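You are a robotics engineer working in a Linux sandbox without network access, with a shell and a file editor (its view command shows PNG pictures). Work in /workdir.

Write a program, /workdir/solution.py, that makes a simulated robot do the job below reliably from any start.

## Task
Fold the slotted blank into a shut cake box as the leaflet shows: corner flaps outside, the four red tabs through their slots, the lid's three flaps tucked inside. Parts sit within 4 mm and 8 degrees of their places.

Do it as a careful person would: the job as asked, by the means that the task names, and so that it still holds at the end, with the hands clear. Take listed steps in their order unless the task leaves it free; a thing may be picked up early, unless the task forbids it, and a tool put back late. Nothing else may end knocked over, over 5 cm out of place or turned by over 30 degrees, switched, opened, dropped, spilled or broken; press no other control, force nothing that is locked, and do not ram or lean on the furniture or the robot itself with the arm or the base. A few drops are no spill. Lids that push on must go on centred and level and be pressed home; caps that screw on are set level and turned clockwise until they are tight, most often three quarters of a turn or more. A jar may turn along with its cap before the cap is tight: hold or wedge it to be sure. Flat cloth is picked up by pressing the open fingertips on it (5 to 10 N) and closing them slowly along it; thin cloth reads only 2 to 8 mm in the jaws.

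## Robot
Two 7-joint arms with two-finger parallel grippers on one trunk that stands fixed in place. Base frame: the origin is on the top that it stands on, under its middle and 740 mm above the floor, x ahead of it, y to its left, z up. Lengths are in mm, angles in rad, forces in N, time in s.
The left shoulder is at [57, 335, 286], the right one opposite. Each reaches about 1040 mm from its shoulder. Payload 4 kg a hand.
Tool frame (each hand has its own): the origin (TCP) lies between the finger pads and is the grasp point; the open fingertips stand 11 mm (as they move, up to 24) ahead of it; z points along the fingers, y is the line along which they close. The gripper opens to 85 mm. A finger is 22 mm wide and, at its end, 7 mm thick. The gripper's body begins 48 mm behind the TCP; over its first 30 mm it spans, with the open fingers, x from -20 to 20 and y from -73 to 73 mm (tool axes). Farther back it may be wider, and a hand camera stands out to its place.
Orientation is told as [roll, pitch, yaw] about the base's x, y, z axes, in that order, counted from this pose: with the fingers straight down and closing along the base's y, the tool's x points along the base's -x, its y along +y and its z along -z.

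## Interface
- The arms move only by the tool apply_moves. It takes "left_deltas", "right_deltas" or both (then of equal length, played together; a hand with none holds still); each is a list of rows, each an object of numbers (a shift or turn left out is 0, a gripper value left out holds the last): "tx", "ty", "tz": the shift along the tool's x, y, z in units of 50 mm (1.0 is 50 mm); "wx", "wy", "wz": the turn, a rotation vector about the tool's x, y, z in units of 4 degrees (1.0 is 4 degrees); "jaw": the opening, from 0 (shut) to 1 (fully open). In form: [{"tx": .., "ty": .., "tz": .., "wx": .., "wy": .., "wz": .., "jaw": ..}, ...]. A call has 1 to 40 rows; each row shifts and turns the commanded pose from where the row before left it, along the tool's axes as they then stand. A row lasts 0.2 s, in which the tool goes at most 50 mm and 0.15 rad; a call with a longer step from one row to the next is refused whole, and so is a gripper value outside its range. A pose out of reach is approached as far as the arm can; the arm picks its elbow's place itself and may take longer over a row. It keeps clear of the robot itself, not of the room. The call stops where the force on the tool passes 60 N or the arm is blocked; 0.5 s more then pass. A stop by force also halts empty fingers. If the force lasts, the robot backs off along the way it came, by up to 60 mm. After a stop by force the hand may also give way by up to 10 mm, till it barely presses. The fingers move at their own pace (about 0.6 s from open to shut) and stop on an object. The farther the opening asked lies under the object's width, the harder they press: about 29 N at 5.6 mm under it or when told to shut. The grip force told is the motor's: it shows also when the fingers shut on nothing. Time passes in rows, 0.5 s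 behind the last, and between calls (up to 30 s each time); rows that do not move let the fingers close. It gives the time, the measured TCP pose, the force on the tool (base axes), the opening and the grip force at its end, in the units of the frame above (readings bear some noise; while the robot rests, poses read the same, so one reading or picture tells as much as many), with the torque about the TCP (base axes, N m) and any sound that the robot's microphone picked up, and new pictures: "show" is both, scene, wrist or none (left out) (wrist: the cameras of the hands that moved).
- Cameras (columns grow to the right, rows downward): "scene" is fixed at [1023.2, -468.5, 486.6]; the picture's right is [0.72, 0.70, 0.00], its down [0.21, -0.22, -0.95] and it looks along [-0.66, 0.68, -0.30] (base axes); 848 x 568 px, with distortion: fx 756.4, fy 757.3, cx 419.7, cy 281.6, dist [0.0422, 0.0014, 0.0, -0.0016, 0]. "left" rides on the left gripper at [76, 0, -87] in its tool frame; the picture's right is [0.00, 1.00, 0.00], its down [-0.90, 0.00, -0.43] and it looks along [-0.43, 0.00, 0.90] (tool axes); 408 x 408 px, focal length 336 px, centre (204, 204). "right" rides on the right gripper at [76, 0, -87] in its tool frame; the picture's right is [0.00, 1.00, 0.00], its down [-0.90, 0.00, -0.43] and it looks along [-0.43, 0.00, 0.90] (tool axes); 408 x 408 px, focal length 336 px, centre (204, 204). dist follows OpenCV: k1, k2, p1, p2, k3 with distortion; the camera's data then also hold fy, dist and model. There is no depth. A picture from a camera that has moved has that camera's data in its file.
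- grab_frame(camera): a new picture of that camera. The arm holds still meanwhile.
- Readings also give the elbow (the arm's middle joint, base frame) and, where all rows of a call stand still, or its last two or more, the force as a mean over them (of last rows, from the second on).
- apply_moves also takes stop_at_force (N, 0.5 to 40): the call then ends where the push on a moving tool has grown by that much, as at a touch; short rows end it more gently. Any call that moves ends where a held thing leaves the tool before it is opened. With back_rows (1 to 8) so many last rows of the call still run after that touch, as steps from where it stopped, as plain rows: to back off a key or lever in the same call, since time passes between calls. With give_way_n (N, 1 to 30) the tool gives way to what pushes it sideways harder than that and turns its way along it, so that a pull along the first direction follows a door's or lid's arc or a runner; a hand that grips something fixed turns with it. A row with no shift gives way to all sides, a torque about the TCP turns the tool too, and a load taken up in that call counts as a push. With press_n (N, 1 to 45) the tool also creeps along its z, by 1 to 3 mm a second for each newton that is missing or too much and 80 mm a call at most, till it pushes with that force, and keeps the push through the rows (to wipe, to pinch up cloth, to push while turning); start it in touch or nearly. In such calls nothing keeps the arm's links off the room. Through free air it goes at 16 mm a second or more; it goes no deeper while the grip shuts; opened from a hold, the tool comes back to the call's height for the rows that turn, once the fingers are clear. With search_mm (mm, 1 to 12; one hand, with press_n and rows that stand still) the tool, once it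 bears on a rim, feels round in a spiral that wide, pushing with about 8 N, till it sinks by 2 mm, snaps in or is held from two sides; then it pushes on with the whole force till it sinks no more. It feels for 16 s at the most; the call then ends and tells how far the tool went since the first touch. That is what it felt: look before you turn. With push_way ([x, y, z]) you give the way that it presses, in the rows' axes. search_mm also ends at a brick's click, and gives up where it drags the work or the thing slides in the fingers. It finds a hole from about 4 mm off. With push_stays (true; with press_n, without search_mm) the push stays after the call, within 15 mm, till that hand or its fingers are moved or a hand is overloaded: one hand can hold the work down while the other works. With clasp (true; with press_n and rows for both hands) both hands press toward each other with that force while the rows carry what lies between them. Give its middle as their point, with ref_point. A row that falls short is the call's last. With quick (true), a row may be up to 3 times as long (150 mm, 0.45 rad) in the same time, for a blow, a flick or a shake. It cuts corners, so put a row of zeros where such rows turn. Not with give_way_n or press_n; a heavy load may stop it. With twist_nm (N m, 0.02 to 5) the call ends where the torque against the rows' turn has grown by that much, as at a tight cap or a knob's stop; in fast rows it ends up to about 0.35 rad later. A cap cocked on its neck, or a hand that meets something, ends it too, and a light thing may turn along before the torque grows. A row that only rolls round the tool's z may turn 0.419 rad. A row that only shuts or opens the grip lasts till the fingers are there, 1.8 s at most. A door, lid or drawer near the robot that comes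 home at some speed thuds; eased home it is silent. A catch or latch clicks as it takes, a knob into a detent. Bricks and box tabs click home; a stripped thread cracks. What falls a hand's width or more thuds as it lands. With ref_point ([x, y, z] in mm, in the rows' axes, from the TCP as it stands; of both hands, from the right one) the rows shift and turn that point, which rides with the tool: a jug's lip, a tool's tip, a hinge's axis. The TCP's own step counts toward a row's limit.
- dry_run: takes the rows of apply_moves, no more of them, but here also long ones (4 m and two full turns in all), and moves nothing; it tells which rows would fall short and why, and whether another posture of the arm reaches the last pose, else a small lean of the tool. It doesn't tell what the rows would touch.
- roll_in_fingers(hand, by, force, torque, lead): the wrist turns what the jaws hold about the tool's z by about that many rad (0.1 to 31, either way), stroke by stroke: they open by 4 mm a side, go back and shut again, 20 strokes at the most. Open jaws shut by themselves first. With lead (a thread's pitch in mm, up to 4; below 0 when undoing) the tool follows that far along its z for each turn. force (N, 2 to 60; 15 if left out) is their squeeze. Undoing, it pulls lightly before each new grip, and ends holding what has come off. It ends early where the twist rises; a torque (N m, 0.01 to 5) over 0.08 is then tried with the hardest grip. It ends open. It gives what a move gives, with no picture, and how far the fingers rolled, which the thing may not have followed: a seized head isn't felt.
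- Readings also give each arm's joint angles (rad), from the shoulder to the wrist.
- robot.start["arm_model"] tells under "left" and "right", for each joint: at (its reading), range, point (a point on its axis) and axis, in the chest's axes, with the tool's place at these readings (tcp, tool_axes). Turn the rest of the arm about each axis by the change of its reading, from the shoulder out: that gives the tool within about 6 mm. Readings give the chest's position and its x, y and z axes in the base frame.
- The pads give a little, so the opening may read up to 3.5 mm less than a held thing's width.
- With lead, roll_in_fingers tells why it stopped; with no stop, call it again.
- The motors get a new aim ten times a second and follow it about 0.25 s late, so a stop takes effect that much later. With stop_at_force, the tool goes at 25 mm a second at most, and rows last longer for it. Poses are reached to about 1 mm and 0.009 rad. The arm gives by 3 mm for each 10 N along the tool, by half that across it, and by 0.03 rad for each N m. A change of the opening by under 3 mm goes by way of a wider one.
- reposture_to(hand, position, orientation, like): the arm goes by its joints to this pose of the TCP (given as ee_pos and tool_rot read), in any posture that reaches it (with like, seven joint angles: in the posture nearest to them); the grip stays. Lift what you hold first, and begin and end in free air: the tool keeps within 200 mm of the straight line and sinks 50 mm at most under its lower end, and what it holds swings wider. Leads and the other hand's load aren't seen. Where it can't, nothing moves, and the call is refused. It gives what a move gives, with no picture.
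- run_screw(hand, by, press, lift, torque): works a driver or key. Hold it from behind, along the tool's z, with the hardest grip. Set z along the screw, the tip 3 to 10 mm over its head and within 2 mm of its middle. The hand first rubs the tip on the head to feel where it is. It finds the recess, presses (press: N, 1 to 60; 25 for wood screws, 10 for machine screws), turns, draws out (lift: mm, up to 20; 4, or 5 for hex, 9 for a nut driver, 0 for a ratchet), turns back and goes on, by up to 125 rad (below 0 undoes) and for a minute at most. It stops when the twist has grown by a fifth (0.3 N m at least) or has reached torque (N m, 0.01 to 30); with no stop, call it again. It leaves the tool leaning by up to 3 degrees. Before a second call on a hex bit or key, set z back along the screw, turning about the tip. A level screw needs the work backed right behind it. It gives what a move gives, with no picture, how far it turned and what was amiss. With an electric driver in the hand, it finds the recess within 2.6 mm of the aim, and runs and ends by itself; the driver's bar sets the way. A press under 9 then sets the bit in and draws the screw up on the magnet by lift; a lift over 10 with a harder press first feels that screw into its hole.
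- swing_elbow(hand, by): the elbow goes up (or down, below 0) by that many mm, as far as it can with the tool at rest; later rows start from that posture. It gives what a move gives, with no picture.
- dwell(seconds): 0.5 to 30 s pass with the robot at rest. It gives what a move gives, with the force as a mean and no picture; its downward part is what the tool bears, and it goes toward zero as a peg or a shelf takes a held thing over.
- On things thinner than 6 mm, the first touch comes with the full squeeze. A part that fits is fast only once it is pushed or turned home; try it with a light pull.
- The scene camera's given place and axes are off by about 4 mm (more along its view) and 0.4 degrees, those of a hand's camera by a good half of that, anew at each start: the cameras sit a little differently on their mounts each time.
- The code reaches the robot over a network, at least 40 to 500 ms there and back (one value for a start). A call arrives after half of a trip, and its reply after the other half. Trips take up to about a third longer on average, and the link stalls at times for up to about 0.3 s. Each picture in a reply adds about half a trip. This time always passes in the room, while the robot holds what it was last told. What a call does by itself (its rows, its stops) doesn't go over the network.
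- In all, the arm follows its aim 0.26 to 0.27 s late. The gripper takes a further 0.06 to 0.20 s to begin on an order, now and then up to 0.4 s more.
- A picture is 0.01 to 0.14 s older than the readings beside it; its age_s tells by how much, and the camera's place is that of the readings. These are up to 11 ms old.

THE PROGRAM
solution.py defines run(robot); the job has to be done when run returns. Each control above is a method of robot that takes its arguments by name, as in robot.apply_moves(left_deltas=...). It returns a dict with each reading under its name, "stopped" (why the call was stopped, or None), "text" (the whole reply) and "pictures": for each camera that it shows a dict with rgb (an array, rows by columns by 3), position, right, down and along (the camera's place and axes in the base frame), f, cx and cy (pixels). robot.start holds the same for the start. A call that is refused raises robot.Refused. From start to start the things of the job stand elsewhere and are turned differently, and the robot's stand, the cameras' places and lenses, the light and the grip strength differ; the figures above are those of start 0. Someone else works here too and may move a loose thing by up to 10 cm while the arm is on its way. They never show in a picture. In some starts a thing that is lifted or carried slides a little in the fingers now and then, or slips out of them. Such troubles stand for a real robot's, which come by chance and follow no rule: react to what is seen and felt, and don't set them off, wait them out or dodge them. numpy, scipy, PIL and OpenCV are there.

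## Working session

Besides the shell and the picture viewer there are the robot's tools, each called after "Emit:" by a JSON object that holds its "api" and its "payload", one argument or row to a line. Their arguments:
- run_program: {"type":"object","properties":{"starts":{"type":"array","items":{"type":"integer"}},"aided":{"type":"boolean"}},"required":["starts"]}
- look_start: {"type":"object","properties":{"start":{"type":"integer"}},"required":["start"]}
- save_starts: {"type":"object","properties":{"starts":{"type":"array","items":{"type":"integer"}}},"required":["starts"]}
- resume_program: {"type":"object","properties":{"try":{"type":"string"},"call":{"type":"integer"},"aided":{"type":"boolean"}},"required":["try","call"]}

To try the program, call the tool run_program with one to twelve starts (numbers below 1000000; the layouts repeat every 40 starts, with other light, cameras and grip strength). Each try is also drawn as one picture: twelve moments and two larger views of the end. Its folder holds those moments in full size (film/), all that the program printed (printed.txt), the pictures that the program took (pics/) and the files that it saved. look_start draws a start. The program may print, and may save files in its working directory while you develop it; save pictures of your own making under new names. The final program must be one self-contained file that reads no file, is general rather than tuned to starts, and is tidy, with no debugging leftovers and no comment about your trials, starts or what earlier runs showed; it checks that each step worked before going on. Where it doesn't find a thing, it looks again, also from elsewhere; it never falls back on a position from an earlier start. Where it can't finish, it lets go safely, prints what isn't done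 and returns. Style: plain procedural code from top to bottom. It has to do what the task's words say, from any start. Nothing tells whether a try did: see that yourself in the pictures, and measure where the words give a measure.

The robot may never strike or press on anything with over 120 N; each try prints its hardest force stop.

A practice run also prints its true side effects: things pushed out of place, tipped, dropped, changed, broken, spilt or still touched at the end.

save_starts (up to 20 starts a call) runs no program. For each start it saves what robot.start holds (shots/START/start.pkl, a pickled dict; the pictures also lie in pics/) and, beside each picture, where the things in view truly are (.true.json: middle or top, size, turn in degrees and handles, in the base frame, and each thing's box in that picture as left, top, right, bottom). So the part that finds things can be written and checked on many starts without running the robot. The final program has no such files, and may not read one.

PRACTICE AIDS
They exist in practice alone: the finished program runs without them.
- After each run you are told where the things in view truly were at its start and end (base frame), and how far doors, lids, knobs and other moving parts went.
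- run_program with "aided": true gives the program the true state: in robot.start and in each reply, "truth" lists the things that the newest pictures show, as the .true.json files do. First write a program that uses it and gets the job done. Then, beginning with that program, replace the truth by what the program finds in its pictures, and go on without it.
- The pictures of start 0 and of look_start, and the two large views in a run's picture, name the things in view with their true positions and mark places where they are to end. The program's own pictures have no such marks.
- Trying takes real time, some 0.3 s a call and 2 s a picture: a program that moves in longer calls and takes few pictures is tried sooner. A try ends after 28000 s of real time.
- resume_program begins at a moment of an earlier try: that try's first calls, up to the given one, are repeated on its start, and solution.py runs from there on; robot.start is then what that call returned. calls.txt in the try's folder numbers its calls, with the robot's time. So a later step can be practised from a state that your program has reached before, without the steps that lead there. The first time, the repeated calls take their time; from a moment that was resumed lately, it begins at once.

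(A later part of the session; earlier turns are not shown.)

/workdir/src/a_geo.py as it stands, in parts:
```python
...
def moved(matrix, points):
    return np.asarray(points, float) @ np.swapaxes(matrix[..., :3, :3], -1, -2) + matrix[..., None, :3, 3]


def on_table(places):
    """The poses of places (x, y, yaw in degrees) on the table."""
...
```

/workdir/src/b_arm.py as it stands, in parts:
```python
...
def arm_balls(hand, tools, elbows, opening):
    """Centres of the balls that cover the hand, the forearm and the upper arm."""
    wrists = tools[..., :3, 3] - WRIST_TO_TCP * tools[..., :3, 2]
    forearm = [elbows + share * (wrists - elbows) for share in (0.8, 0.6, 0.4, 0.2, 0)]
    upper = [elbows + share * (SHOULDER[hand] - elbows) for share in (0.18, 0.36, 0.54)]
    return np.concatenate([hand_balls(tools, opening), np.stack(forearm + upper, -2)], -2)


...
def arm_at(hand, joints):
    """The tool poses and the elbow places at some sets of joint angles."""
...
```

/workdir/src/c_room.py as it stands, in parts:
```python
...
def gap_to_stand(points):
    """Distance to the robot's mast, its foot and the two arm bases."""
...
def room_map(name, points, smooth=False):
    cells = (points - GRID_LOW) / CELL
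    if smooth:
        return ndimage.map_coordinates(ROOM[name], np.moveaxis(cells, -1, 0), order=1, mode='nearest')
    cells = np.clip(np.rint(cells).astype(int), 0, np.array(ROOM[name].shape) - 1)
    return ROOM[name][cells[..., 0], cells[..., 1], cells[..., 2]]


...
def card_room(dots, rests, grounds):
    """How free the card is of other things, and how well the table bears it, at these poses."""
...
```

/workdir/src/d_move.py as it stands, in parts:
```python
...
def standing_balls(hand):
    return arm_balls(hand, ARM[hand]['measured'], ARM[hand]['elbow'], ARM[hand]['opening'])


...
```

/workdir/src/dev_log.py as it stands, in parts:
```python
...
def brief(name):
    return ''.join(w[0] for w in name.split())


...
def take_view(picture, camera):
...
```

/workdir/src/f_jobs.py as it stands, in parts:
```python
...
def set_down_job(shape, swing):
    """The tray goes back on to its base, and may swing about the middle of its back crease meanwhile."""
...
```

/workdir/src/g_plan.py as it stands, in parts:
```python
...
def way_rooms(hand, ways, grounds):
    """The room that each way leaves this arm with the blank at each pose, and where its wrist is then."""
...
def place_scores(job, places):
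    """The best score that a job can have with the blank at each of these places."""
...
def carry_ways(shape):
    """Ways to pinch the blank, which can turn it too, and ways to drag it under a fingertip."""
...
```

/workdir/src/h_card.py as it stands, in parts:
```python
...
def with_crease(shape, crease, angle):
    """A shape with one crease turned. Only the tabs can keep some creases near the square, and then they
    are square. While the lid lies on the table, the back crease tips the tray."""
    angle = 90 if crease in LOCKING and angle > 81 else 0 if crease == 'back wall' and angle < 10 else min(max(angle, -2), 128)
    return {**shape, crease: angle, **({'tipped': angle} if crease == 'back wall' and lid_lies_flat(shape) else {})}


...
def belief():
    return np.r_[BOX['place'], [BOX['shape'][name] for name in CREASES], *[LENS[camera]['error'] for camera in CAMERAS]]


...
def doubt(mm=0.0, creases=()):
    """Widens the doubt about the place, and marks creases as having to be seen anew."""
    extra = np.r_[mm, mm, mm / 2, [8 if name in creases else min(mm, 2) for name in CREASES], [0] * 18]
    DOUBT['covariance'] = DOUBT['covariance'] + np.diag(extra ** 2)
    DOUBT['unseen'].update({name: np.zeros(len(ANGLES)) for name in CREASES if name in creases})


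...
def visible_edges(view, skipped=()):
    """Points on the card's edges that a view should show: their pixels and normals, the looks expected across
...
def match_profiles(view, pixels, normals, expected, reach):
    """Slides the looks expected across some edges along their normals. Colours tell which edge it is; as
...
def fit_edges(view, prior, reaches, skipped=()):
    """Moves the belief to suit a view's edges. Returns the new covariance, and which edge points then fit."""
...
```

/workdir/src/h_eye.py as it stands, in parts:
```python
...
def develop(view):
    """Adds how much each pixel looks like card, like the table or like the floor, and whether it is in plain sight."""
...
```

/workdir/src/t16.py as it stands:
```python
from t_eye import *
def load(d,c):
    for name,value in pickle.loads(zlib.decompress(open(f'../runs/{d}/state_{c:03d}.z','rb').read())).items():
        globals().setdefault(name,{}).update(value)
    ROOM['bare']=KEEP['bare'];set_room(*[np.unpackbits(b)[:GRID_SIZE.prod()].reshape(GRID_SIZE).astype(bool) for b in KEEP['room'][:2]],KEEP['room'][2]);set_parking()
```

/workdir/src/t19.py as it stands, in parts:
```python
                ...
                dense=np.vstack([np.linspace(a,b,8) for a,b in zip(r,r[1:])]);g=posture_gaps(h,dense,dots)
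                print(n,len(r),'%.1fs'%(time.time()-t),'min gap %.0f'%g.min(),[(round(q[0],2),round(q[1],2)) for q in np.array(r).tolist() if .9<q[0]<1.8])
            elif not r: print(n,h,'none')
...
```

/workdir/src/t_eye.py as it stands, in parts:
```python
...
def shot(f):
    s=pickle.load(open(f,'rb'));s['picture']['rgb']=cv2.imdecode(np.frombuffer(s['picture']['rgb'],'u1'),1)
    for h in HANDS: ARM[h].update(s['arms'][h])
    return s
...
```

Emit:
{"api": "resume_program", "payload": {
  "try": "042_start3",
  "call": 20
}}

```text
start 3: the program ran to its end; ended at 100 s after 0 calls; force stops 0; side effects: none; picture: runs/043_start3/film.png
truly, at the start (base frame, mm): sturdy cake box middle [231.0, -322.0, 1.0], turned -139.0 degrees; green staff t-shirt middle [328.0, 176.0, 44.0], its own corners (two of the hem, then the upper outer ends) [[268.0, 104.0, 4.0], [322.0, 197.0, 2.0], [363.0, 28.0, 12.0], [237.0, 170.0, 1.0]], the middle of its top edge [429.0, 232.0, 5.0], 12% lying open; sturdy cake box tuck flap middle [401.0, -515.0, 4.0], turned to 16.0 degrees (shut 90.0, open 0.0); sturdy cake box lid middle [355.0, -463.0, 1.0], turned to -0.0 degrees (shut 90.0, open 0.0); sturdy cake box left dust flap middle [421.0, -406.0, 6.0], turned to 14.0 degrees (shut 90.0, open 0.0); sturdy cake box right dust flap middle [290.0, -521.0, 6.0], turned to 14.0 degrees (shut 90.0, open 0.0); sturdy cake box back wall middle [293.0, -393.0, 1.0], turned to -0.0 degrees (shut 90.0, open 0.0); sturdy cake box back left corner flap middle [356.0, -336.0, 3.0], turned to 10.0 degrees (shut 90.0, open 0.0); sturdy cake box back right corner flap middle [229.0, -448.0, 3.0], turned to 10.0 degrees (shut 90.0, open 0.0); sturdy cake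 box back left tab middle [363.0, -313.0, 8.0], turned to 16.0 degrees (shut 84.0, open 0.0); cake box leaflet middle [501.0, -217.0, 133.0], turned -54.0 degrees
truly, at the end (base frame, mm): sturdy cake box middle [231.0, -322.0, 1.0], turned -139.0 degrees; green staff t-shirt middle [328.0, 176.0, 44.0], its own corners (two of the hem, then the upper outer ends) [[268.0, 104.0, 4.0], [322.0, 197.0, 2.0], [363.0, 28.0, 12.0], [237.0, 170.0, 1.0]], the middle of its top edge [429.0, 232.0, 5.0], 12% lying open; cake box leaflet middle [501.0, -217.0, 133.0], turned -54.0 degrees; sturdy cake box left wall middle [308.0, -254.0, 9.0], turned to 14.0 degrees (shut 90.0, open 0.0); sturdy cake box back left tab middle [363.0, -313.0, 8.0], turned to 16.0 degrees (shut 84.0, open 0.0); sturdy cake box front left tab middle [258.0, -193.0, 12.0], turned to 16.0 degrees (shut 84.0, open 0.0); sturdy cake box back left corner flap middle [356.0, -336.0, 3.0], turned to 10.0 degrees (shut 90.0, open 0.0); sturdy cake box front left corner flap middle [233.0, -197.0, 10.0], turned to 10.0 degrees (shut 90.0, open 0.0); sturdy cake box back wall middle [293.0, -393.0, 1.0], turned to -0.0 degrees (shut 90.0, open 0.0); sturdy cake box front wall middle [169.0, -252.0, 8.0], turned to 12.0 degrees (shut 90.0, open 0.0); sturdy cake box left dust flap middle [421.0, -406.0, 6.0], turned to 14.0 degrees (shut 90.0, open 0.0); sturdy cake box right wall middle [154.0, -390.0, 9.0], turned to 14.0 degrees (shut 90.0, open 0.0); sturdy cake box lid middle [355.0, -463.0, 1.0], turned to -0.0 degrees (shut 90.0, open 0.0); sturdy cake box back right corner flap middle [229.0, -448.0, 3.0], turned to 10.0 degrees (shut 90.0, open 0.0); sturdy cake box front right corner flap middle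 [106.0, -309.0, 10.0], turned to 10.0 degrees (shut 90.0, open 0.0); sturdy cake box back right tab middle [205.0, -452.0, 8.0], turned to 16.0 degrees (shut 84.0, open 0.0)
truly, parts that move: sturdy cake box tuck flap turns from 90 (shut) to 0 (open) degrees: 16 at the start, 16 to 16 on the way, 16 at the end; sturdy cake box lid turns from 90 (shut) to 0 (open) degrees: -0 at the start, -0 to -0 on the way, -0 at the end; sturdy cake box left dust flap turns from 90 (shut) to 0 (open) degrees: 14 at the start, 14 to 14 on the way, 14 at the end; sturdy cake box right dust flap turns from 90 (shut) to 0 (open) degrees: 14 at the start, 14 to 14 on the way, 14 at the end; sturdy cake box back wall turns from 90 (shut) to 0 (open) degrees: -0 at the start, -0 to -0 on the way, -0 at the end; sturdy cake box back left corner flap turns from 90 (shut) to 0 (open) degrees: 10 at the start, 10 to 10 on the way, 10 at the end; sturdy cake box back right corner flap turns from 90 (shut) to 0 (open) degrees: 10 at the start, 10 to 10 on the way, 10 at the end; sturdy cake box back left tab turns from 84 (shut) to 0 (open) degrees: 16 at the start, 16 to 16 on the way, 16 at the end
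time: 100.3
left_ee_pos: [325.0, 199.6, 320.3]
left_tool_rot: [0.052, -0.412, 2.4]
left_wrist_force: [0.2, -0.4, 0.6]
left_torque: [0.01, -0.01, -0.01]
left_opening: 85.5
left_finger_force: 0.0
left_joint angles: [-1.895, -0.525, -1.88, 1.543, -0.25, 1.772, 0.782]
left_elbow: [115.7, 123.2, 645.8]
right_ee_pos: [325.0, -259.7, 320.3]
right_tool_rot: [-0.05, -0.412, -3.012]
right_wrist_force: [-0.6, 0.0, -0.3]
right_torque: [-0.04, 0.01, 0.04]
right_opening: 85.2
right_finger_force: 0.1
right_joint angles: [0.14, 0.23, -0.045, 1.637, -0.065, 1.682, -0.061]
right_elbow: [156.2, -323.7, 697.5]
chest position: [0.1, -0.1, 286.0]
chest axes: [[1.0, 0.0, 0.0], [0.0, 1.0, 0.0], [0.0, 0.0, 1.0]]
head pan, tilt: [-0.675, 1.162]
```

```bash
cd /workdir && sed -n '16,22p' runs/042_start3/calls.txt; cat > solution.py <<'EOF'
def run(robot):
    s = robot.start
    print(s['text'][:1500])
    r = robot.grab_frame(camera='scene')
EOF
```

```text
16 77.6 s reposture_to
17 78.5 s apply_moves
18 84.5 s reposture_to
19 93.0 s apply_moves
20 100.4 s reposture_to
21 101.4 s apply_moves
22 109.8 s reposture_to
```

Emit:
{"api": "resume_program", "payload": {
  "try": "042_start3",
  "call": 19
}}

```text
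start 3: the program ran to its end; ended at 93 s after 1 calls; force stops 0; side effects: none; picture: runs/044_start3/film.png
truly, at the start (base frame, mm): sturdy cake box middle [231.0, -322.0, 1.0], turned -139.0 degrees; green staff t-shirt middle [328.0, 176.0, 44.0], its own corners (two of the hem, then the upper outer ends) [[268.0, 104.0, 4.0], [322.0, 197.0, 2.0], [363.0, 28.0, 12.0], [237.0, 170.0, 1.0]], the middle of its top edge [429.0, 232.0, 5.0], 12% lying open; sturdy cake box tuck flap middle [401.0, -515.0, 4.0], turned to 16.0 degrees (shut 90.0, open 0.0); sturdy cake box lid middle [355.0, -463.0, 1.0], turned to -0.0 degrees (shut 90.0, open 0.0); sturdy cake box left dust flap middle [421.0, -406.0, 6.0], turned to 14.0 degrees (shut 90.0, open 0.0); sturdy cake box right dust flap middle [290.0, -521.0, 6.0], turned to 14.0 degrees (shut 90.0, open 0.0); sturdy cake box back wall middle [293.0, -393.0, 1.0], turned to -0.0 degrees (shut 90.0, open 0.0); sturdy cake box back left corner flap middle [356.0, -336.0, 3.0], turned to 10.0 degrees (shut 90.0, open 0.0); sturdy cake box back right corner flap middle [229.0, -448.0, 3.0], turned to 10.0 degrees (shut 90.0, open 0.0); sturdy cake box back left tab middle [363.0, -313.0, 8.0], turned to 16.0 degrees (shut 84.0, open 0.0); cake box leaflet middle [501.0, -217.0, 133.0], turned -54.0 degrees
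truly, at the end (base frame, mm): sturdy cake box middle [231.0, -322.0, 1.0], turned -139.0 degrees; green staff t-shirt middle [328.0, 176.0, 44.0], its own corners (two of the hem, then the upper outer ends) [[268.0, 104.0, 4.0], [322.0, 197.0, 2.0], [363.0, 28.0, 12.0], [237.0, 170.0, 1.0]], the middle of its top edge [429.0, 232.0, 5.0], 12% lying open; sturdy cake box front left corner flap middle [233.0, -197.0, 10.0], turned to 10.0 degrees (shut 90.0, open 0.0); sturdy cake box front left tab middle [258.0, -193.0, 12.0], turned to 16.0 degrees (shut 84.0, open 0.0); sturdy cake box front wall middle [169.0, -252.0, 8.0], turned to 12.0 degrees (shut 90.0, open 0.0); sturdy cake box front right corner flap middle [106.0, -309.0, 10.0], turned to 10.0 degrees (shut 90.0, open 0.0); sturdy cake box left wall middle [308.0, -254.0, 9.0], turned to 14.0 degrees (shut 90.0, open 0.0); sturdy cake box right wall middle [154.0, -390.0, 9.0], turned to 14.0 degrees (shut 90.0, open 0.0); sturdy cake box back left tab middle [363.0, -313.0, 8.0], turned to 16.0 degrees (shut 84.0, open 0.0); cake box leaflet middle [501.0, -217.0, 133.0], turned -54.0 degrees
truly, parts that move: sturdy cake box tuck flap turns from 90 (shut) to 0 (open) degrees: 16 at the start, 16 to 16 on the way, 16 at the end; sturdy cake box lid turns from 90 (shut) to 0 (open) degrees: -0 at the start, -0 to -0 on the way, -0 at the end; sturdy cake box left dust flap turns from 90 (shut) to 0 (open) degrees: 14 at the start, 14 to 14 on the way, 14 at the end; sturdy cake box right dust flap turns from 90 (shut) to 0 (open) degrees: 14 at the start, 14 to 14 on the way, 14 at the end; sturdy cake box back wall turns from 90 (shut) to 0 (open) degrees: -0 at the start, -0 to -0 on the way, -0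 at the end; sturdy cake box back left corner flap turns from 90 (shut) to 0 (open) degrees: 10 at the start, 10 to 10 on the way, 10 at the end; sturdy cake box back right corner flap turns from 90 (shut) to 0 (open) degrees: 10 at the start, 10 to 10 on the way, 10 at the end; sturdy cake box back left tab turns from 84 (shut) to 0 (open) degrees: 16 at the start, 16 to 16 on the way, 16 at the end
time: 93.0
left_ee_pos: [325.0, 199.6, 320.2]
left_tool_rot: [0.052, -0.412, 2.4]
left_wrist_force: [0.2, -0.4, 0.6]
left_torque: [0.01, -0.01, -0.01]
left_opening: 85.5
left_finger_force: 0.0
left_joint angles: [-1.895, -0.525, -1.88, 1.543, -0.25, 1.772, 0.782]
left_elbow: [115.7, 123.2, 645.8]
right_ee_pos: [144.6, -81.6, 311.8]
right_tool_rot: [0.363, 0.117, 2.218]
right_wrist_force: [-0.6, 0.0, -0.3]
right_torque: [-0.04, 0.01, 0.04]
right_opening: 85.2
right_finger_force: 0.1
right_joint angles: [0.435, 0.3, -0.929, 1.693, 0.08, 1.616, -2.339]
right_elbow: [172.2, -288.7, 690.5]
right hand out of reach, approached as far as the arm can: row 22 (row 22: the arm would meet the other arm; short by 8.0 mm and 0.122 rad)
right joints allow a turn about the tool's z of: [0.0, -6.283]
chest position: [0.1, -0.1, 286.0]
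chest axes: [[1.0, 0.0, 0.0], [0.0, 1.0, 0.0], [0.0, 0.0, 1.0]]
head pan, tilt: [-0.675, 1.162]
```

```bash
cd /workdir/src && cat > t21.py <<'EOF'
from t_eye import *
def rep(ql,qr,ol,orr):
    tl,el=arm_at('left',np.array([ql]));tr,er=arm_at('right',np.array([qr]))
    a=arm_balls('left',tl[0],el[0],ol);b=arm_balls('right',tr[0],er[0],orr)
    g=np.linalg.norm(a[:,None]-b,axis=-1)-RADII[:,None]-RADII
    for k in np.argsort(g.ravel())[:3]:
        i,j=np.unravel_index(k,g.shape);print('gap %.0f'%g[i,j],i,j,a[i].round(),b[j].round())
    print('stand',(gap_to_stand(a)-RADII).min().round(),(gap_to_stand(b)-RADII).min().round())
rep([-1.895, -0.525, -1.88, 1.543, -0.25, 1.772, 0.782],[0.435, 0.3, -0.929, 1.693, 0.08, 1.616, -2.339],85,85)
rep([-1.895, -0.525, -1.88, 1.543, -0.25, 1.772, 0.782],[ 1.24,0.17,-0.,1.73,-0.07,1.62,-2.54],85,85)
rep([1.133, 0.909, -0.826, 1.428, 0.707, 1.114, 0.969],[0.143, 0.23, -0.038, 1.639, -0.065, 1.682, -0.059],26,0)
EOF
python t21.py
```

```text
gap 22 21 17 [189. 133. 642.] [218.  18. 592.]
gap 23 20 17 [252. 135. 634.] [218.  18. 592.]
gap 41 22 17 [127. 130. 650.] [218.  18. 592.]
stand 68.0 86.0
gap 19 21 17 [189. 133. 642.] [179.  17. 595.]
gap 22 22 17 [127. 130. 650.] [179.  17. 595.]
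gap 38 20 17 [252. 135. 634.] [179.  17. 595.]
stand 68.0 91.0
gap 30 17 25 [  63. -217.  401.] [ 104. -324.  474.]
gap 62 18 25 [  91. -168.  433.] [ 104. -324.  474.]
gap 82 16 25 [  64. -217.  336.] [ 104. -324.  474.]
stand -14.0 89.0
```

```bash
cd /workdir/src && cat > t22.py <<'EOF'
from t_eye import *
rows=[]
for f in glob.glob('../runs/0[34][0-9]_start*/shot_*.pkl'):
    s=pickle.load(open(f,'rb'))
    for h in HANDS: ARM[h].update(s['arms'][h])
    a,b=standing_balls('left'),standing_balls('right')
    g=np.linalg.norm(a[:,None]-b,axis=-1)-RADII[:,None]-RADII
    i,j=np.unravel_index(np.argmin(g[17:,17:]),(9,9))
    rows.append((g[:17,:17].min(),min(g[:17,17:].min(),g[17:,:17].min()),g[17:,17:].min(),i+17,j+17))
r=np.array(rows);print(len(r))
for k in range(3): print(np.sort(r[:,k])[:40].round())
print(r[np.argsort(r[:,2])[:25],2:].round().T)
EOF
python t22.py; cat t17.py
```

```text
2771
[ 8. 11. 13. 14. 14. 15. 15. 17. 18. 18. 19. 20. 20. 20. 20. 22. 22. 22. 23. 24. 24. 25. 26. 26. 27. 27. 27. 27. 27. 28. 28. 28. 28. 28. 29. 29. 29. 29. 30. 30.]
[ 8. 12. 15. 16. 17. 18. 21. 22. 22. 23. 23. 24. 24. 25. 25. 25. 26. 27. 27. 28. 30. 30. 30. 31. 31. 31. 31. 31. 34. 35. 36. 36. 36. 37. 37. 37. 37. 37. 37. 38.]
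[ 4. 11. 12. 16. 16. 17. 17. 18. 18. 18. 18. 18. 20. 20. 20. 20. 21. 21. 21. 23. 23. 24. 24. 26. 26. 26. 26. 27. 27. 27. 28. 28. 28. 28. 29. 29. 29. 30. 31. 31.]
[[ 4. 11. 12. 16. 16. 17. 17. 18. 18. 18. 18. 18. 20. 20. 20. 20. 21. 21. 21. 23. 23. 24. 24. 26. 26.]
 [25. 17. 25. 17. 17. 17. 25. 19. 17. 17. 17. 24. 17. 17. 24. 18. 25. 25. 25. 25. 20. 25. 18. 24. 17.]
 [17. 25. 17. 25. 25. 25. 17. 17. 25. 25. 25. 17. 25. 25. 17. 17. 17. 17. 17. 17. 17. 17. 17. 17. 25.]]
from t16 import *
load(sys.argv[1],int(sys.argv[2]));print(BOX['place'],{brief(n):round(a) for n,a in BOX['shape'].items()})
make,parts=next_step(BOX['shape']);shape=dict(BOX['shape'])
ways=carry_ways(shape);g=on_table(BOX['place'])[None]
for h in HANDS: print(h,[(w['name'][0][:7],*w['name'][1:],round(float(r),2)) for w,r in zip(ways,way_rooms(h,ways,g)[0][0]) if r>0 and w['turns']], 'drags',sum(r>0 for w,r in zip(ways,way_rooms(h,ways,g)[0][0]) if not w['turns']))
for part in parts:
    job=make(dict(shape),part);print(part,len(job['work']),len(job['hold']))
    P=np.array(list(itertools.product(range(60,431,37),range(-280,281,40),range(-180,180,20))),float);t=time.time();s=place_scores(job,P);print('ok',(s>0).sum(),(s>.6).sum(),len(P),'%.0fs'%(time.time()-t))
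    print({int(y):int(((s>0.6)&(P[:,2]==y)).sum()) for y in range(-180,180,20)})
```

```bash
cd /workdir/runs && grep -h REFUSED 03*/log.txt 02*/log.txt 2>/dev/null | cut -c1-200 | head; cd ../src; cat > t23.py <<'EOF'
from t16 import *
load('042_start14',532);print(BOX['place'],{brief(n):round(a) for n,a in BOX['shape'].items()},BOX['pushed home'])
shape=dict(BOX['shape'])
ways=carry_ways(shape);g=on_table(BOX['place'])[None]
print(len(ways),[(w['name'][0][:7],*w['name'][1:],round(w['room'],1)) for w in ways if w['turns']])
for h in HANDS: print(h,[(w['name'][0][:7],*w['name'][1:],round(float(r),2)) for w,r in zip(ways,way_rooms(h,ways,g)[0][0]) if r>0 and w['turns']], 'drags',sum(r>0 for w,r in zip(ways,way_rooms(h,ways,g)[0][0]) if not w['turns']))
for make,part in((back_corner_job,'back left corner flap'),(push_home_job,'back left corner flap'),(set_down_job,0)):
    job=make(dict(shape),part);print(part,len(job['work']),len(job['hold']))
    P=np.array(list(itertools.product(range(60,431,37),range(-280,281,40),range(-180,180,20))),float);t=time.time();s=place_scores(job,P);print('ok',(s>0).sum(),(s>.6).sum(),len(P),'%.0fs'%(time.time()-t))
EOF
python t23.py
```

```text
posture left 0 False [325. 260. 320.] [-0.4  0.  -0.9] 2.3
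posture right 0 False [ 325. -260.  320.] [-0.4  0.  -0.9] 2.3
[129.26 267.41 173.61] {'t': 90, 'fw': 90, 'bw': 90, 'l': 0, 'tf': 80, 'lw': 90, 'ldf': 97, 'flcf': 90, 'flt': 81, 'blcf': 90, 'blt': 86, 'rw': 88, 'rdf': 95, 'frcf': 90, 'frt': 86, 'brcf': 90, 'brt': 88} {'front right corner flap': 1752.6, 'front left corner flap': 1969.2, 'back left corner flap': 1369.6, 'back right corner flap': 1538.9}
47 [('straddl', -35, 0, 1, np.float64(2.8)), ('straddl', -35, 0, -1, np.float64(2.8)), ('straddl', -35, -18, 1, np.float64(1.3)), ('straddl', -35, -18, -1, np.float64(1.3)), ('straddl', -35, 18, 1, np.float64(1.4)), ('straddl', -35, 18, -1, np.float64(1.4)), ('straddl', -35, -34, 1, np.float64(0.5)), ('straddl', -35, -34, -1, np.float64(0.5)), ('straddl', -35, 34, 1, np.float64(0.5)), ('straddl', -35, 34, -1, np.float64(0.5)), ('straddl', 35, 0, 1, np.float64(2.8)), ('straddl', 35, 0, -1, np.float64(2.8)), ('straddl', 35, -18, 1, np.float64(1.4)), ('straddl', 35, -18, -1, np.float64(1.4)), ('straddl', 35, 18, 1, np.float64(1.3)), ('straddl', 35, 18, -1, np.float64(1.3)), ('straddl', 35, -34, 1, np.float64(0.5)), ('straddl', 35, -34, -1, np.float64(0.5)), ('straddl', 35, 34, 1, np.float64(0.5)), ('straddl', 35, 34, -1, np.float64(0.5)), ('left wa', -20, 25, 1, np.float64(1.1)), ('left wa', -20, 25, -1, np.float64(1.1)), ('left wa', 15, 42, 1, np.float64(1.6)), ('left wa', 15, 42, -1, np.float64(1.6)), ('left du', 62, -30, 1, np.float64(4.1)), ('left du', 62, -30, -1, np.float64(4.1)), ('left du', 62, -10, 1, np.float64(3.8)), ('left du', 62, -10, -1, np.float64(3.5)), ('right w', -20, 25, 1, np.float64(1.1)), ('right w', -20, 25, -1, np.float64(1.1)), ('right w', 15, 42, 1, np.float64(1.7)), ('right w', 15, 42, -1, np.float64(1.7)), ('right d', 62, -30, 1, np.float64(4.1)),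 ('right d', 62, -30, -1, np.float64(4.1)), ('right d', 62, -10, 1, np.float64(3.9)), ('right d', 62, -10, -1, np.float64(3.5))]
left [('straddl', -35, -18, 1, 1.05), ('straddl', -35, -18, -1, 1.35), ('straddl', -35, -34, 1, 0.11), ('straddl', -35, -34, -1, 0.45), ('straddl', 35, -34, 1, 0.12), ('straddl', 35, -34, -1, 0.5), ('left wa', -20, 25, 1, 0.32), ('left wa', 15, 42, 1, 0.8), ('left du', 62, -30, 1, 0.32), ('left du', 62, -10, 1, 0.32)] drags 1
right [('straddl', -35, 0, 1, 1.76), ('straddl', -35, 0, -1, 1.78), ('straddl', -35, -18, 1, 1.22), ('straddl', -35, -18, -1, 0.1), ('straddl', -35, 18, 1, 0.99), ('straddl', -35, 18, -1, 0.99), ('straddl', -35, 34, 1, 0.02), ('straddl', -35, 34, -1, 0.4), ('straddl', 35, 0, 1, 0.58), ('straddl', 35, 0, -1, 0.58), ('straddl', 35, -18, 1, 0.99), ('straddl', 35, -18, -1, 0.99), ('straddl', 35, 18, -1, 0.21), ('straddl', 35, -34, 1, 0.5), ('straddl', 35, -34, -1, 0.5), ('left du', 62, -10, -1, 0.32)] drags 1
back left corner flap 21 216
ok 92 90 2970 1s
back left corner flap 18 216
ok 89 88 2970 1s
0 0 32
ok 0 0 2970 0s
```

```bash
cd /workdir/src && cat > t23.py <<'EOF'
from t16 import *
load('042_start14',532)
shape=dict(BOX['shape'])
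P=np.array(list(itertools.product(range(60,431,37),range(-280,281,40),range(-180,180,20))),float);G=on_table(P)
for sw in (0,-35,35):
    job=set_down_job(dict(shape),sw);c=card_room(job['dots'],job['rests'],G);print('card',(c>0).sum(),[ (way_rooms(h,job['hold'],G)[0].max(1)>0).sum() for h in HANDS], [((way_rooms(h,job['hold'],G)[0].max(1)>0)&(c>0)).sum() for h in HANDS])
d=moved(G,job['dots']);print((room_map('things',d).min(-1)>4).sum(),(room_map('table',moved(G,job['rests'])).min(-1)>4).sum(),(np.where(d[...,2]>22,gap_to_stand(d)-10,1).min(-1)>0).sum())
print([(w['name'],round(w['room'],1)) for w in job['hold']][::4])
EOF
python t23.py
```

```text
posture left 0 False [325. 260. 320.] [-0.4  0.  -0.9] 2.3
posture right 0 False [ 325. -260.  320.] [-0.4  0.  -0.9] 2.3
card 31 [np.int64(549), np.int64(555)] [np.int64(0), np.int64(0)]
card 26 [np.int64(504), np.int64(479)] [np.int64(0), np.int64(0)]
card 27 [np.int64(452), np.int64(512)] [np.int64(0), np.int64(1)]
2916 555 1864
[(('left wall', -15, 15, -1), np.float64(1.5)), (('left wall', -15, 35, -1), np.float64(0.3)), (('left wall', 0, 45, 1), np.float64(0.9)), (('left wall', 15, 45, 1), np.float64(1.3)), (('right wall', -15, 15, -1), np.float64(1.4)), (('right wall', -15, 35, -1), np.float64(0.3)), (('right wall', 0, 45, 1), np.float64(0.9)), (('right wall', 15, 45, 1), np.float64(1.3))]
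```

View /workdir/runs/042_start14/map2.png

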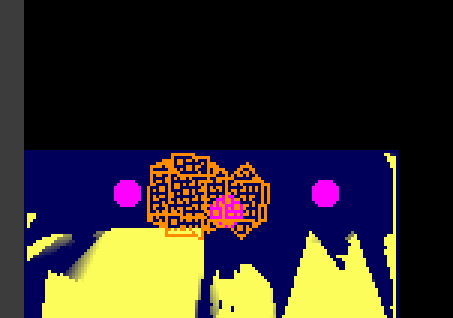

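```bash
cd /workdir/src && awk '$1+0>=300 && $1+0<=345' ../runs/042_start28/log.txt | cut -c1-170 | grep -v "route\| leg "; grep -h "way left\|way right\|heard" ../runs/042_start14/log.txt | awk '$1>=328 && $1<=350'; cat ../work/room.py; cat dev_room.py
```

```text
301 1102     see take_stock scene ok 121/172 clash 0.01 shift [-0.7  0.3 -0.4] err [-0.5  0.7  0. ] 
301 1102 STATE [131. 131. 346.] t0 fw90 bw0 l0 tf17 lw90 ldf15 flcf90 flt93 blcf52 blt95 rw90 rdf15 frcf4 frt91 brcf51 brt89 real 1689
301 1102  TRUE [131. 130. -14.   0.] fw90 bw-0 l0 tf16 lw90 ldf14 flcf91 flt92 blcf51 blt90 rw90 rdf14 frcf5 frt91 brcf50 brt89
301 1102 front_corner_job front right corner flap left 1.03
305 1118     see aim right ok 130/170 clash 0.01 shift [ 1.6 -0.8 -0. ] err [ 1.1 -0.2  0.1] brcf3
308 1124   way right base [ 7. 45.  1.] [ 0.2  0.2 -1. ] F [-1. -5. 19.]
312 1133     see aim left ok 185/232 clash 0.01 shift [0.4 1.3 0.3] err [ 1.3 -0.2  0.3] brcf3
314 1144     heard: click
315 1146   way left 0 24 1 F [ 7. -5.  1.]
317 1149     see inspect left ok 109/125 clash 0.01 shift [-0.2  3.3  1.5] err [ 0.6 -0.5  0.5] brcf3 frcf3 unseen fw frcf
321 1160     see inspect right ok 140/177 clash 0.01 shift [ 0.6 -2.6 -0.5] err [0.9 0.6 0. ] brcf3 frcf4 unseen fw frcf
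324 1171     see take_stock scene ok 118/138 clash 0.01 shift [-0.8 -1.1  0.4] err [ 0.1 -0.6  0.5] brcf3 frcf4 unseen fw frcf
328 1186     see look_closer left ok 87/163 clash 0.00 shift [ 0.1 -0.2 -0.2] err [ 0.1 -0.7  0.2] frcf4 unseen fw frcf
333 1204     see look_closer left ok 189/284 clash 0.01 shift [-0.1  0.6 -0.2] err [ 0.1 -0.1  0. ] brcf3 frcf4 blcf-3 unseen fw frcf
338 1226     see look_closer left ok 56/89 clash 0.00 shift [-0.3  0.5 -0.2] err [-0.2  0.4 -0.2] brcf3 frcf4 blcf-3 unseen frcf
343 1246     see look_closer left ok 277/360 clash 0.01 shift [0.2 0.  0.3] err [0.  0.4 0.1] brt7 frcf4 unseen frcf
345 1254 STATE [132. 132. 348.] t0 fw90 bw0 l0 tf17 lw90 ldf17 flcf90 flt89 blcf48 blt88 rw91 rdf14 frcf90 frt89 brcf51 brt95 real 1843
345 1254  TRUE [132. 131. -13.   0.] fw90 bw0 l-0 tf16 lw90 ldf14 flcf90 flt92 blcf51 blt90 rw90 rdf14 frcf86 frt91 brcf50 brt89
345 1254 back_corner_job back left corner flap left 0.94
334 1326   way right lid [-32. 226.   2.] [ 0.6 -0.  -0.8] F [-3.  1. 23.]
342 1352   way left -35 20 0 1 F [ 2. -1. 15.]
347 1370     heard: click
347 1370   way right 36 32 -16 1 F [-7. -0.  0.]
import json,pickle,numpy as np,cv2
def things(s):
    th={}
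    for c in ['scene','left','right']:
        for t in json.load(open(f'../shots/{s}/pics/000_{c}.true.json'))['things']: th[t['name']]=t
    return th
if __name__=='__main__':
    ims=[]
    for s in range(40):
        th=things(s);L=th.get('cake box leaflet');T=th.get('green staff t-shirt');b=th['sturdy cake box']
        o=''
        if L and T:
            a=np.radians(L['yaw']);R=np.array([[np.cos(a),-np.sin(a)],[np.sin(a),np.cos(a)]])
            o=str(np.round(R.T@(np.array(T['centre'][:2])-L['centre'][:2])))
        print(s,b['centre'][:2],b['yaw'],'L',L and (L['centre'][:2],L['yaw']),'T',T and T['centre'][:2],o)
        P=pickle.load(open(f'../shots/{s}/start.pkl','rb'))['pictures']['scene']
        xs,ys=np.meshgrid(np.arange(900,-700,-5.),np.arange(900,-900,-5.),indexing='ij')
        X=np.stack([xs,ys,0*xs],-1)-P['position']
        z=X@P['along'];u=X@P['right']/z;v=X@P['down']/z
        u=np.where(z>0,u*P['f']+P['cx'],-1);v=v*P['f']+P['cy']
        im=cv2.remap(P['rgb'][:,:,::-1],u.astype('f4'),v.astype('f4'),cv2.INTER_LINEAR)
        f=lambda x,y:(int((900-y)/5),int((900-x)/5))
        for q in [(60,330),(60,-330),(0,0)]: cv2.circle(im,f(*q),10,(0,0,255),1)
        cv2.rectangle(im,f(520,450),f(-50,-450),(0,255,0),1)
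        cv2.putText(im,str(s),(5,25),0,0.9,(0,255,255),2)
        ims.append(im)
    sel=[1,3,4,6,7,9,21,22,30,36,38,28,19,2,5]
    cv2.imwrite('v.png',np.vstack([np.hstack([ims[k] for k in sel[i*5:i*5+5]]) for i in range(3)]))
def true_room(things, table=None):
    filled = np.zeros(GRID_SIZE, bool)
    for t in things:
        if 'leaflet' in t['name']:
            L = (GRID - [t['centre'][0], t['centre'][1], 0]) @ turn(Z, t['yaw'])
            filled |= (np.abs(L[..., 0]) < 212) & (np.abs(L[..., 1]) < 100) & (L[..., 2] < np.clip((L[..., 1] + 100) * 2.4, 10, 268))
        if 't-shirt' in t['name']:
            filled |= (np.hypot(GRID[..., 0] - t['centre'][0], GRID[..., 1] - t['centre'][1]) < 115) & (GRID[..., 2] < 150)
    filled |= (np.abs(GRID[..., 1]) > 540) | (GRID[..., 0] > 580) | (GRID[..., 0] + GRID[..., 1] > 800)
    set_room(filled, GRID[:, :, 0, 0] < (table or 600))
```

```bash
cd /workdir/src && awk '$1+0>=520 && $1+0<=730' ../runs/042_start28/log.txt | grep "MISFIT\|TROUBLE\|carry\|_job\|scan" | cut -c1-170; for d in 042_start28 042_start11; do awk '/lid_job/{f=1} f' ../runs/$d/log.txt | grep -v "route\| leg \|posture" | cut -c1-170; done
```

```text
528 1859 carry right pinch [358.  99.  90.] -> [333. 199. 120.]
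539 1903       scan scene front left corner flap 90 -> 0 gain 308 of 324
550 1940 carry left pinch [332. 200. 121.] -> [207. 150.  91.]
559 1971       scan scene front left corner flap -2 -> 81 gain 233 of 249
569 2012 carry right pinch [208. 150.  91.] -> [308. 250. 136.]
580 2045       scan scene front left corner flap 90 -> 0 gain 442 of 442
590 2080 carry right pinch [308. 251. 136.] -> [183. 176.  91.]
597 2106       scan right front left corner flap -2 -> 60 gain 2484 of 2804
602 2122       scan left front left corner flap 55 -> 84 gain 1063 of 5565
608 2150 carry right pinch [183. 174.  91.] -> [233. 224. 166.]
615 2176       scan right front left corner flap 90 -> 0 gain 1148 of 1329
629 2223 front_corner_job front right corner flap right 1.60
632 2229     see aim left MISFIT 179/222 clash 0.11 shift [0. 0. 0.] err [-0.1 -0.7  0.3] brt-17 blt-10 flcf-90
632 2229 TROUBLE the blank is not where it was
634 2233       scan scene front left corner flap 90 -> 0 gain 317 of 318
645 2271 front_corner_job front right corner flap left 1.64
649 2281     see aim right MISFIT 152/189 clash 0.15 shift [0. 0. 0.] err [-0.2 -0.5  0.4] brt-19 tf10 blt-9 flcf-90
649 2281 TROUBLE the blank is not where it was
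652 2286       scan scene front left corner flap 90 -> 0 gain 327 of 328
663 2324 carry right pinch [234. 226. 166.] -> [159. 101.  61.]
673 2361 front_corner_job front right corner flap left 1.55
702 2454 carry right pinch [158. 101.  61.] -> [158. 126.  61.]
713 2486 front_corner_job front left corner flap right 1.05
724 2518     see aim right MISFIT 204/244 clash 0.11 shift [0. 0. 0.] err [-0.4 -0.5 -0.3] brt-18 blt-14 lw4 flcf-67
724 2518 TROUBLE the blank is not where it was
730 2538 front_corner_job front left corner flap right 0.87
882 2975 lid_job lid left 0.99
886 2986     see aim right ok 190/282 clash 0.02 shift [-0.2 -0.9  0.5] err [-0.1 -0.6  0.7] rdf-4 brt-19 flt-10
889 2992   way right -38 20 -12 1 F [-2.  1. 11.]
894 3009     see aim left ok 254/351 clash 0.00 shift [-0.2  0.8 -0.6] err [-0.2 -0.7 -0. ] brt-19 flt-10
895 3018   way left 0 25 -16 1 F [1. 1. 3.]
898 3024     see inspect left MISFIT 129/424 clash 0.01 shift [0. 0. 0.] err [-0.6 -0.7  1.7] brt-19 tf-6 flt-10 unseen l flcf blcf frcf brcf
901 3035     see inspect right ok 216/389 clash 0.01 shift [ 0.9  0.4 -1.8] err [ 0.3 -0.3 -0.1] rdf-3 brt-19 rw3 tf-6 lw4 flt-10 unseen flcf blcf frcf brcf
904 3042     see take_stock scene ok 168/306 clash 0.00 shift [-2.9 -1.3  0.3] err [-2.6 -1.7  0.2] rdf-3 brt-19 tf-7 lw4 flt-10 unseen flcf blcf frcf brcf
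908 3058     see look_closer left ok 104/257 clash 0.01 shift [2.2 0.9 0. ] err [-0.4 -0.8  0.2] rdf-3 brt-19 tf-7 l5 lw3 flt-10 unseen flcf blcf frcf brcf
913 3076     see look_closer left ok 247/394 clash 0.01 shift [ 0.4  0.8 -0.3] err [ 0.   0.  -0.1] rdf-4 brt-19 tf-7 l4 lw3 flt-10 unseen flcf blcf frcf brcf
918 3093     see look_closer left MISFIT 48/222 clash 0.02 shift [0. 0. 0.] err [ 0.   0.  -0.1] rdf-4 brt-19 tf-7 l4 lw3 flt-10 unseen blcf frcf brcf
925 3117     see look_closer right ok 198/484 clash 0.02 shift [0.3 0.1 0. ] err [ 0.4  0.1 -0. ] rdf-4 brt-19 tf-7 l4 lw3 flt-10 unseen blcf frcf brcf
930 3138     see look_closer right MISFIT 63/303 clash 0.03 shift [0. 0. 0.] err [ 0.3  0.1 -0. ] rdf-4 brt-19 tf-7 l4 lw3 flt-10 unseen frcf brcf
936 3157     see look_closer left ok 99/267 clash 0.01 shift [-0.8 -2.4  0.4] err [-0.5 -2.2  0.4] rdf-4 brt-19 tf-6 l4 flt-10 unseen frcf brcf
956 3243       candidate [134. 153.  77.] 0 538
956 3243       candidate [134. 153. 257.] 0 590
956 3243       candidate [123. 159. 165.] 0 -134
956 3243       candidate [134. 153.  77.] 0 600
956 3243       candidate [134. 153. 257.] 0 509
956 3243       candidate [123. 147. 347.] 0 53
956 3243     see <genexpr> scene ok 170/315 clash 0.01 shift [-4.1 -2.7  0.4] err [-0.3 -0.7 -0.2] rdf-4 brt-19 tf-7 l4 flt-10 unseen brcf
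956 3243     see <genexpr> left ok 266/543 clash 0.02 shift [0.5 0.3 0.4] err [ 0.3 -0.4  0.2] rdf-4 brt-19 tf-7 l4 flt-10 unseen brcf
956 3243     see <genexpr> left ok 327/478 clash 0.01 shift [ 0.4  0.4 -0.1] err [ 0.7 -0.1  0. ] brt-19 tf-7 l4 flt-10 unseen brcf
956 3243     see <genexpr> left ok 152/316 clash 0.02 shift [0.1 0.1 0. ] err [ 0.8 -0.   0. ] brt-19 rw3 tf-7 l3 flt-9 unseen brcf
956 3243 room 9 views, origin in table frame [ -72. -208.    0.] yaw 90
956 3243 STATE [134. 153.  77.] t0 fw90 bw90 l94 tf82 lw93 ldf91 flcf90 flt83 blcf90 blt86 rw93 rdf94 frcf90 frt93 brcf90 brt70 real 3977
956 3243  TRUE [133. 153.  77.   0.] fw90 bw90 l90 tf89 lw90 ldf94 flcf90 flt92 blcf90 blt89 rw90 rdf94 frcf89 frt90 brcf89 brt88
956 3243 end t0 fw90 bw90 l94 tf82 lw93 ldf91 flcf90 flt83 blcf90 blt86 rw93 rdf94 frcf90 frt93 brcf90 brt70
476 1736 lid_job lid right 1.44
479 1741     see aim left ok 219/250 clash 0.01 shift [ 0.3 -0.4 -0.6] err [ 0.8  0.7 -0.3] tf-4 brt-10 blt-10 flt-8
481 1746   way left -38 28 0 1 F [-2. -1. 11.]
484 1754     see aim right ok 240/345 clash 0.00 shift [-0.8 -0.3  0.1] err [ 0.5  0.5 -0.1] brt-10 blt-10 flt-8
485 1763   way right 0 25 -16 1 F [0. 0. 3.]
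488 1770     see inspect right ok 168/422 clash 0.01 shift [1.9 0.9 1. ] err [2.4 2.4 1.9] brt-10 blt-10 flt-8 unseen flcf blcf frcf brcf
491 1780 resync [-1.7  1.4  1.8] 0.001
491 1780     see inspect left ok 198/392 clash 0.01 shift [ 0.1 -2.7 -0.7] err [ 2.5 -0.2  1.2] brt-10 blt-10 flt-8 unseen flcf blcf frcf brcf
493 1785     see take_stock scene ok 0/0 clash 0.00 shift [0. 0. 0.] err [ 2.5 -0.2  1.2] brt-10 blt-10 flt-8 unseen flcf blcf frcf brcf
496 1801     see look_closer left ok 94/187 clash 0.02 shift [-1.8 -0.1 -0.8] err [ 0.7 -0.3  0.3] brt-10 blt-10 flt-8 unseen flcf blcf frcf brcf
499 1821     see look_closer left ok 190/477 clash 0.02 shift [-0.2  0.7 -0.2] err [0.5 0.4 0.1] l3 brt-10 blt-10 flt-8 unseen flcf blcf frcf brcf
502 1835     see look_closer left ok 103/270 clash 0.01 shift [-0.1  1.2  0.1] err [0.5 1.6 0.2] brt-10 blt-10 flt-8 unseen blcf frcf brcf
505 1850     see look_closer left MISFIT 69/216 clash 0.02 shift [0. 0. 0.] err [0.5 1.6 0.2] brt-10 blt-10 flt-8 unseen blcf frcf brcf
508 1869     see look_closer left MISFIT 41/214 clash 0.04 shift [0. 0. 0.] err [0.5 1.6 0.2] brt-10 blt-10 flt-8 unseen frcf brcf
511 1886     see look_closer left MISFIT 53/208 clash 0.02 shift [0. 0. 0.] err [0.5 1.6 0.2] brt-10 blt-10 flt-8 unseen frcf brcf
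530 1988       candidate [277. 271. 287.] 0 498
530 1988       candidate [278. 271. 108.] 0 352
530 1988       candidate [287. 268. 197.] 0 16
530 1988       candidate [278. 271. 288.] 0 502
530 1988       candidate [278. 271. 108.] 0 318
530 1988       candidate [287. 267.  17.] 0 164
530 1988     see <genexpr> scene ok 0/0 clash 0.00 shift [0. 0. 0.] err [  -3.8   -2.7 -179.6] brt-10 blt-10 flt-8 unseen brcf
530 1988     see <genexpr> left ok 211/375 clash 0.01 shift [ 4.3  2.3 -0.3] err [   0.5   -0.5 -180. ] brt-10 blt-10 flt-8 unseen brcf
530 1988     see <genexpr> left ok 277/434 clash 0.01 shift [ 0.6  0.5 -0.2] err [  1.1   0.1 179.8] rdf7 brt-10 blt-10 flt-8 unseen brcf
530 1988     see <genexpr> left ok 287/475 clash 0.00 shift [-0.1  0.2  0.2] err [   1.     0.3 -179.9] rdf8 brt-11 blt-10 flt-8 unseen brcf
530 1988 room 9 views, origin in table frame [-120. -360.    0.] yaw 90
530 1988 STATE [278. 271. 288.] t0 fw90 bw90 l91 tf91 lw90 ldf97 flcf90 flt84 blcf90 blt78 rw90 rdf103 frcf90 frt89 brcf90 brt79 real 2680
530 1988  TRUE [ 277.  271. -252.   -0.] fw90 bw90 l89 tf91 lw91 ldf94 flcf91 flt92 blcf89 blt89 rw90 rdf95 frcf90 frt92 brcf89 brt89
530 1988 end t0 fw90 bw90 l91 tf91 lw90 ldf97 flcf90 flt84 blcf90 blt78 rw90 rdf103 frcf90 frt89 brcf90 brt79
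```

```bash
cd /workdir/src && cat > t24.py <<'EOF'
from t16 import *
import t_eye
t_eye.note=lambda *a,**k:0
def overlay(d,c,st):
    load(d,st)
    f=glob.glob(f'../runs/{d}/shot_{c:03d}_*.pkl')[0];s=shot(f);BOX.update(place=s['true'][:3].copy(),shape={**s['shape'],**{n:a for n,a in s['now'].items()}})
    for n in LOCKING: BOX['shape']=with_crease(BOX['shape'],n,BOX['shape'][n])
    BOX['shape']['tipped']=s['shape']['tipped']
    for k in CAMERAS: LENS[k]['error']=s['errors'][k]
    v=develop(take_view(s['picture'],s['camera']));DOUBT['unseen']={};doubt(2)
    fit_edges(v,belief(),(10,5,3));px,nm,ex,J,w=visible_edges(v);off,found=match_profiles(v,px,nm,ex,3);ok=found&(abs(off)<1.8)
    im=np.clip(v['rgb'][...,::-1]*1.3,0,255).astype('u1');k=816/im.shape[0] if s['camera']!='scene' else 1.2;im=cv2.resize(im,None,fx=k,fy=k)
    for p,o in zip(px,ok): cv2.circle(im,(int((p[0]+.5)*k),int((p[1]+.5)*k)),2,(0,255,255) if o else (0,0,255),-1)
    import collections
    cnt=collections.Counter((''.join('NTGRPC'[i] for i in sorted(set(e))),bool(o)) for e,o in zip(ex,ok));print(d,c,{k:(cnt[k,True],cnt[k,False]) for k in sorted({k for k,_ in cnt})})
    return cv2.resize(im,(int(im.shape[1]*560/im.shape[0]),560))
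if __name__=='__main__':
    cv2.imwrite('../work/v.png',np.vstack([np.hstack([overlay('042_start28',898,882),overlay('042_start28',918,882),overlay('042_start11',508,476)]),cv2.resize(np.hstack([overlay('042_start28',580,569),overlay('042_start28',615,608)]),(1680,672))]))
EOF
python t24.py 2>&1 | grep -v posture
```

```text
042_start28 898 {'NC': (5, 0), 'NP': (23, 4), 'NPC': (15, 0), 'NT': (1, 7), 'NTC': (29, 58), 'NTP': (0, 1), 'NTPC': (3, 14), 'PC': (2, 60), 'TC': (0, 7), 'TP': (5, 109), 'TPC': (36, 42)}
042_start28 918 {'GC': (7, 2), 'GPC': (9, 1), 'NP': (19, 41), 'NPC': (0, 2), 'NT': (0, 2), 'NTC': (28, 14), 'NTG': (0, 6), 'NTGC': (0, 1), 'NTPC': (1, 0), 'TC': (1, 1), 'TGC': (0, 3), 'TGP': (4, 6), 'TGPC': (1, 9), 'TP': (2, 19), 'TPC': (11, 34)}
042_start11 508 {'NC': (11, 0), 'NP': (11, 0), 'NPC': (46, 0), 'NTC': (17, 2), 'NTPC': (11, 3), 'PC': (0, 2), 'TC': (0, 11), 'TP': (0, 2), 'TPC': (7, 56)}
042_start28 580 {'GRC': (1, 1), 'NG': (3, 5), 'NGC': (68, 6), 'NT': (30, 3), 'NTC': (45, 14), 'NTG': (0, 16), 'NTGC': (0, 37), 'TGC': (26, 1), 'TGRC': (0, 1)}
042_start28 615 {'GC': (1, 0), 'NG': (8, 1), 'NGC': (75, 2), 'NT': (69, 3), 'NTC': (42, 0), 'TG': (19, 1)}
```

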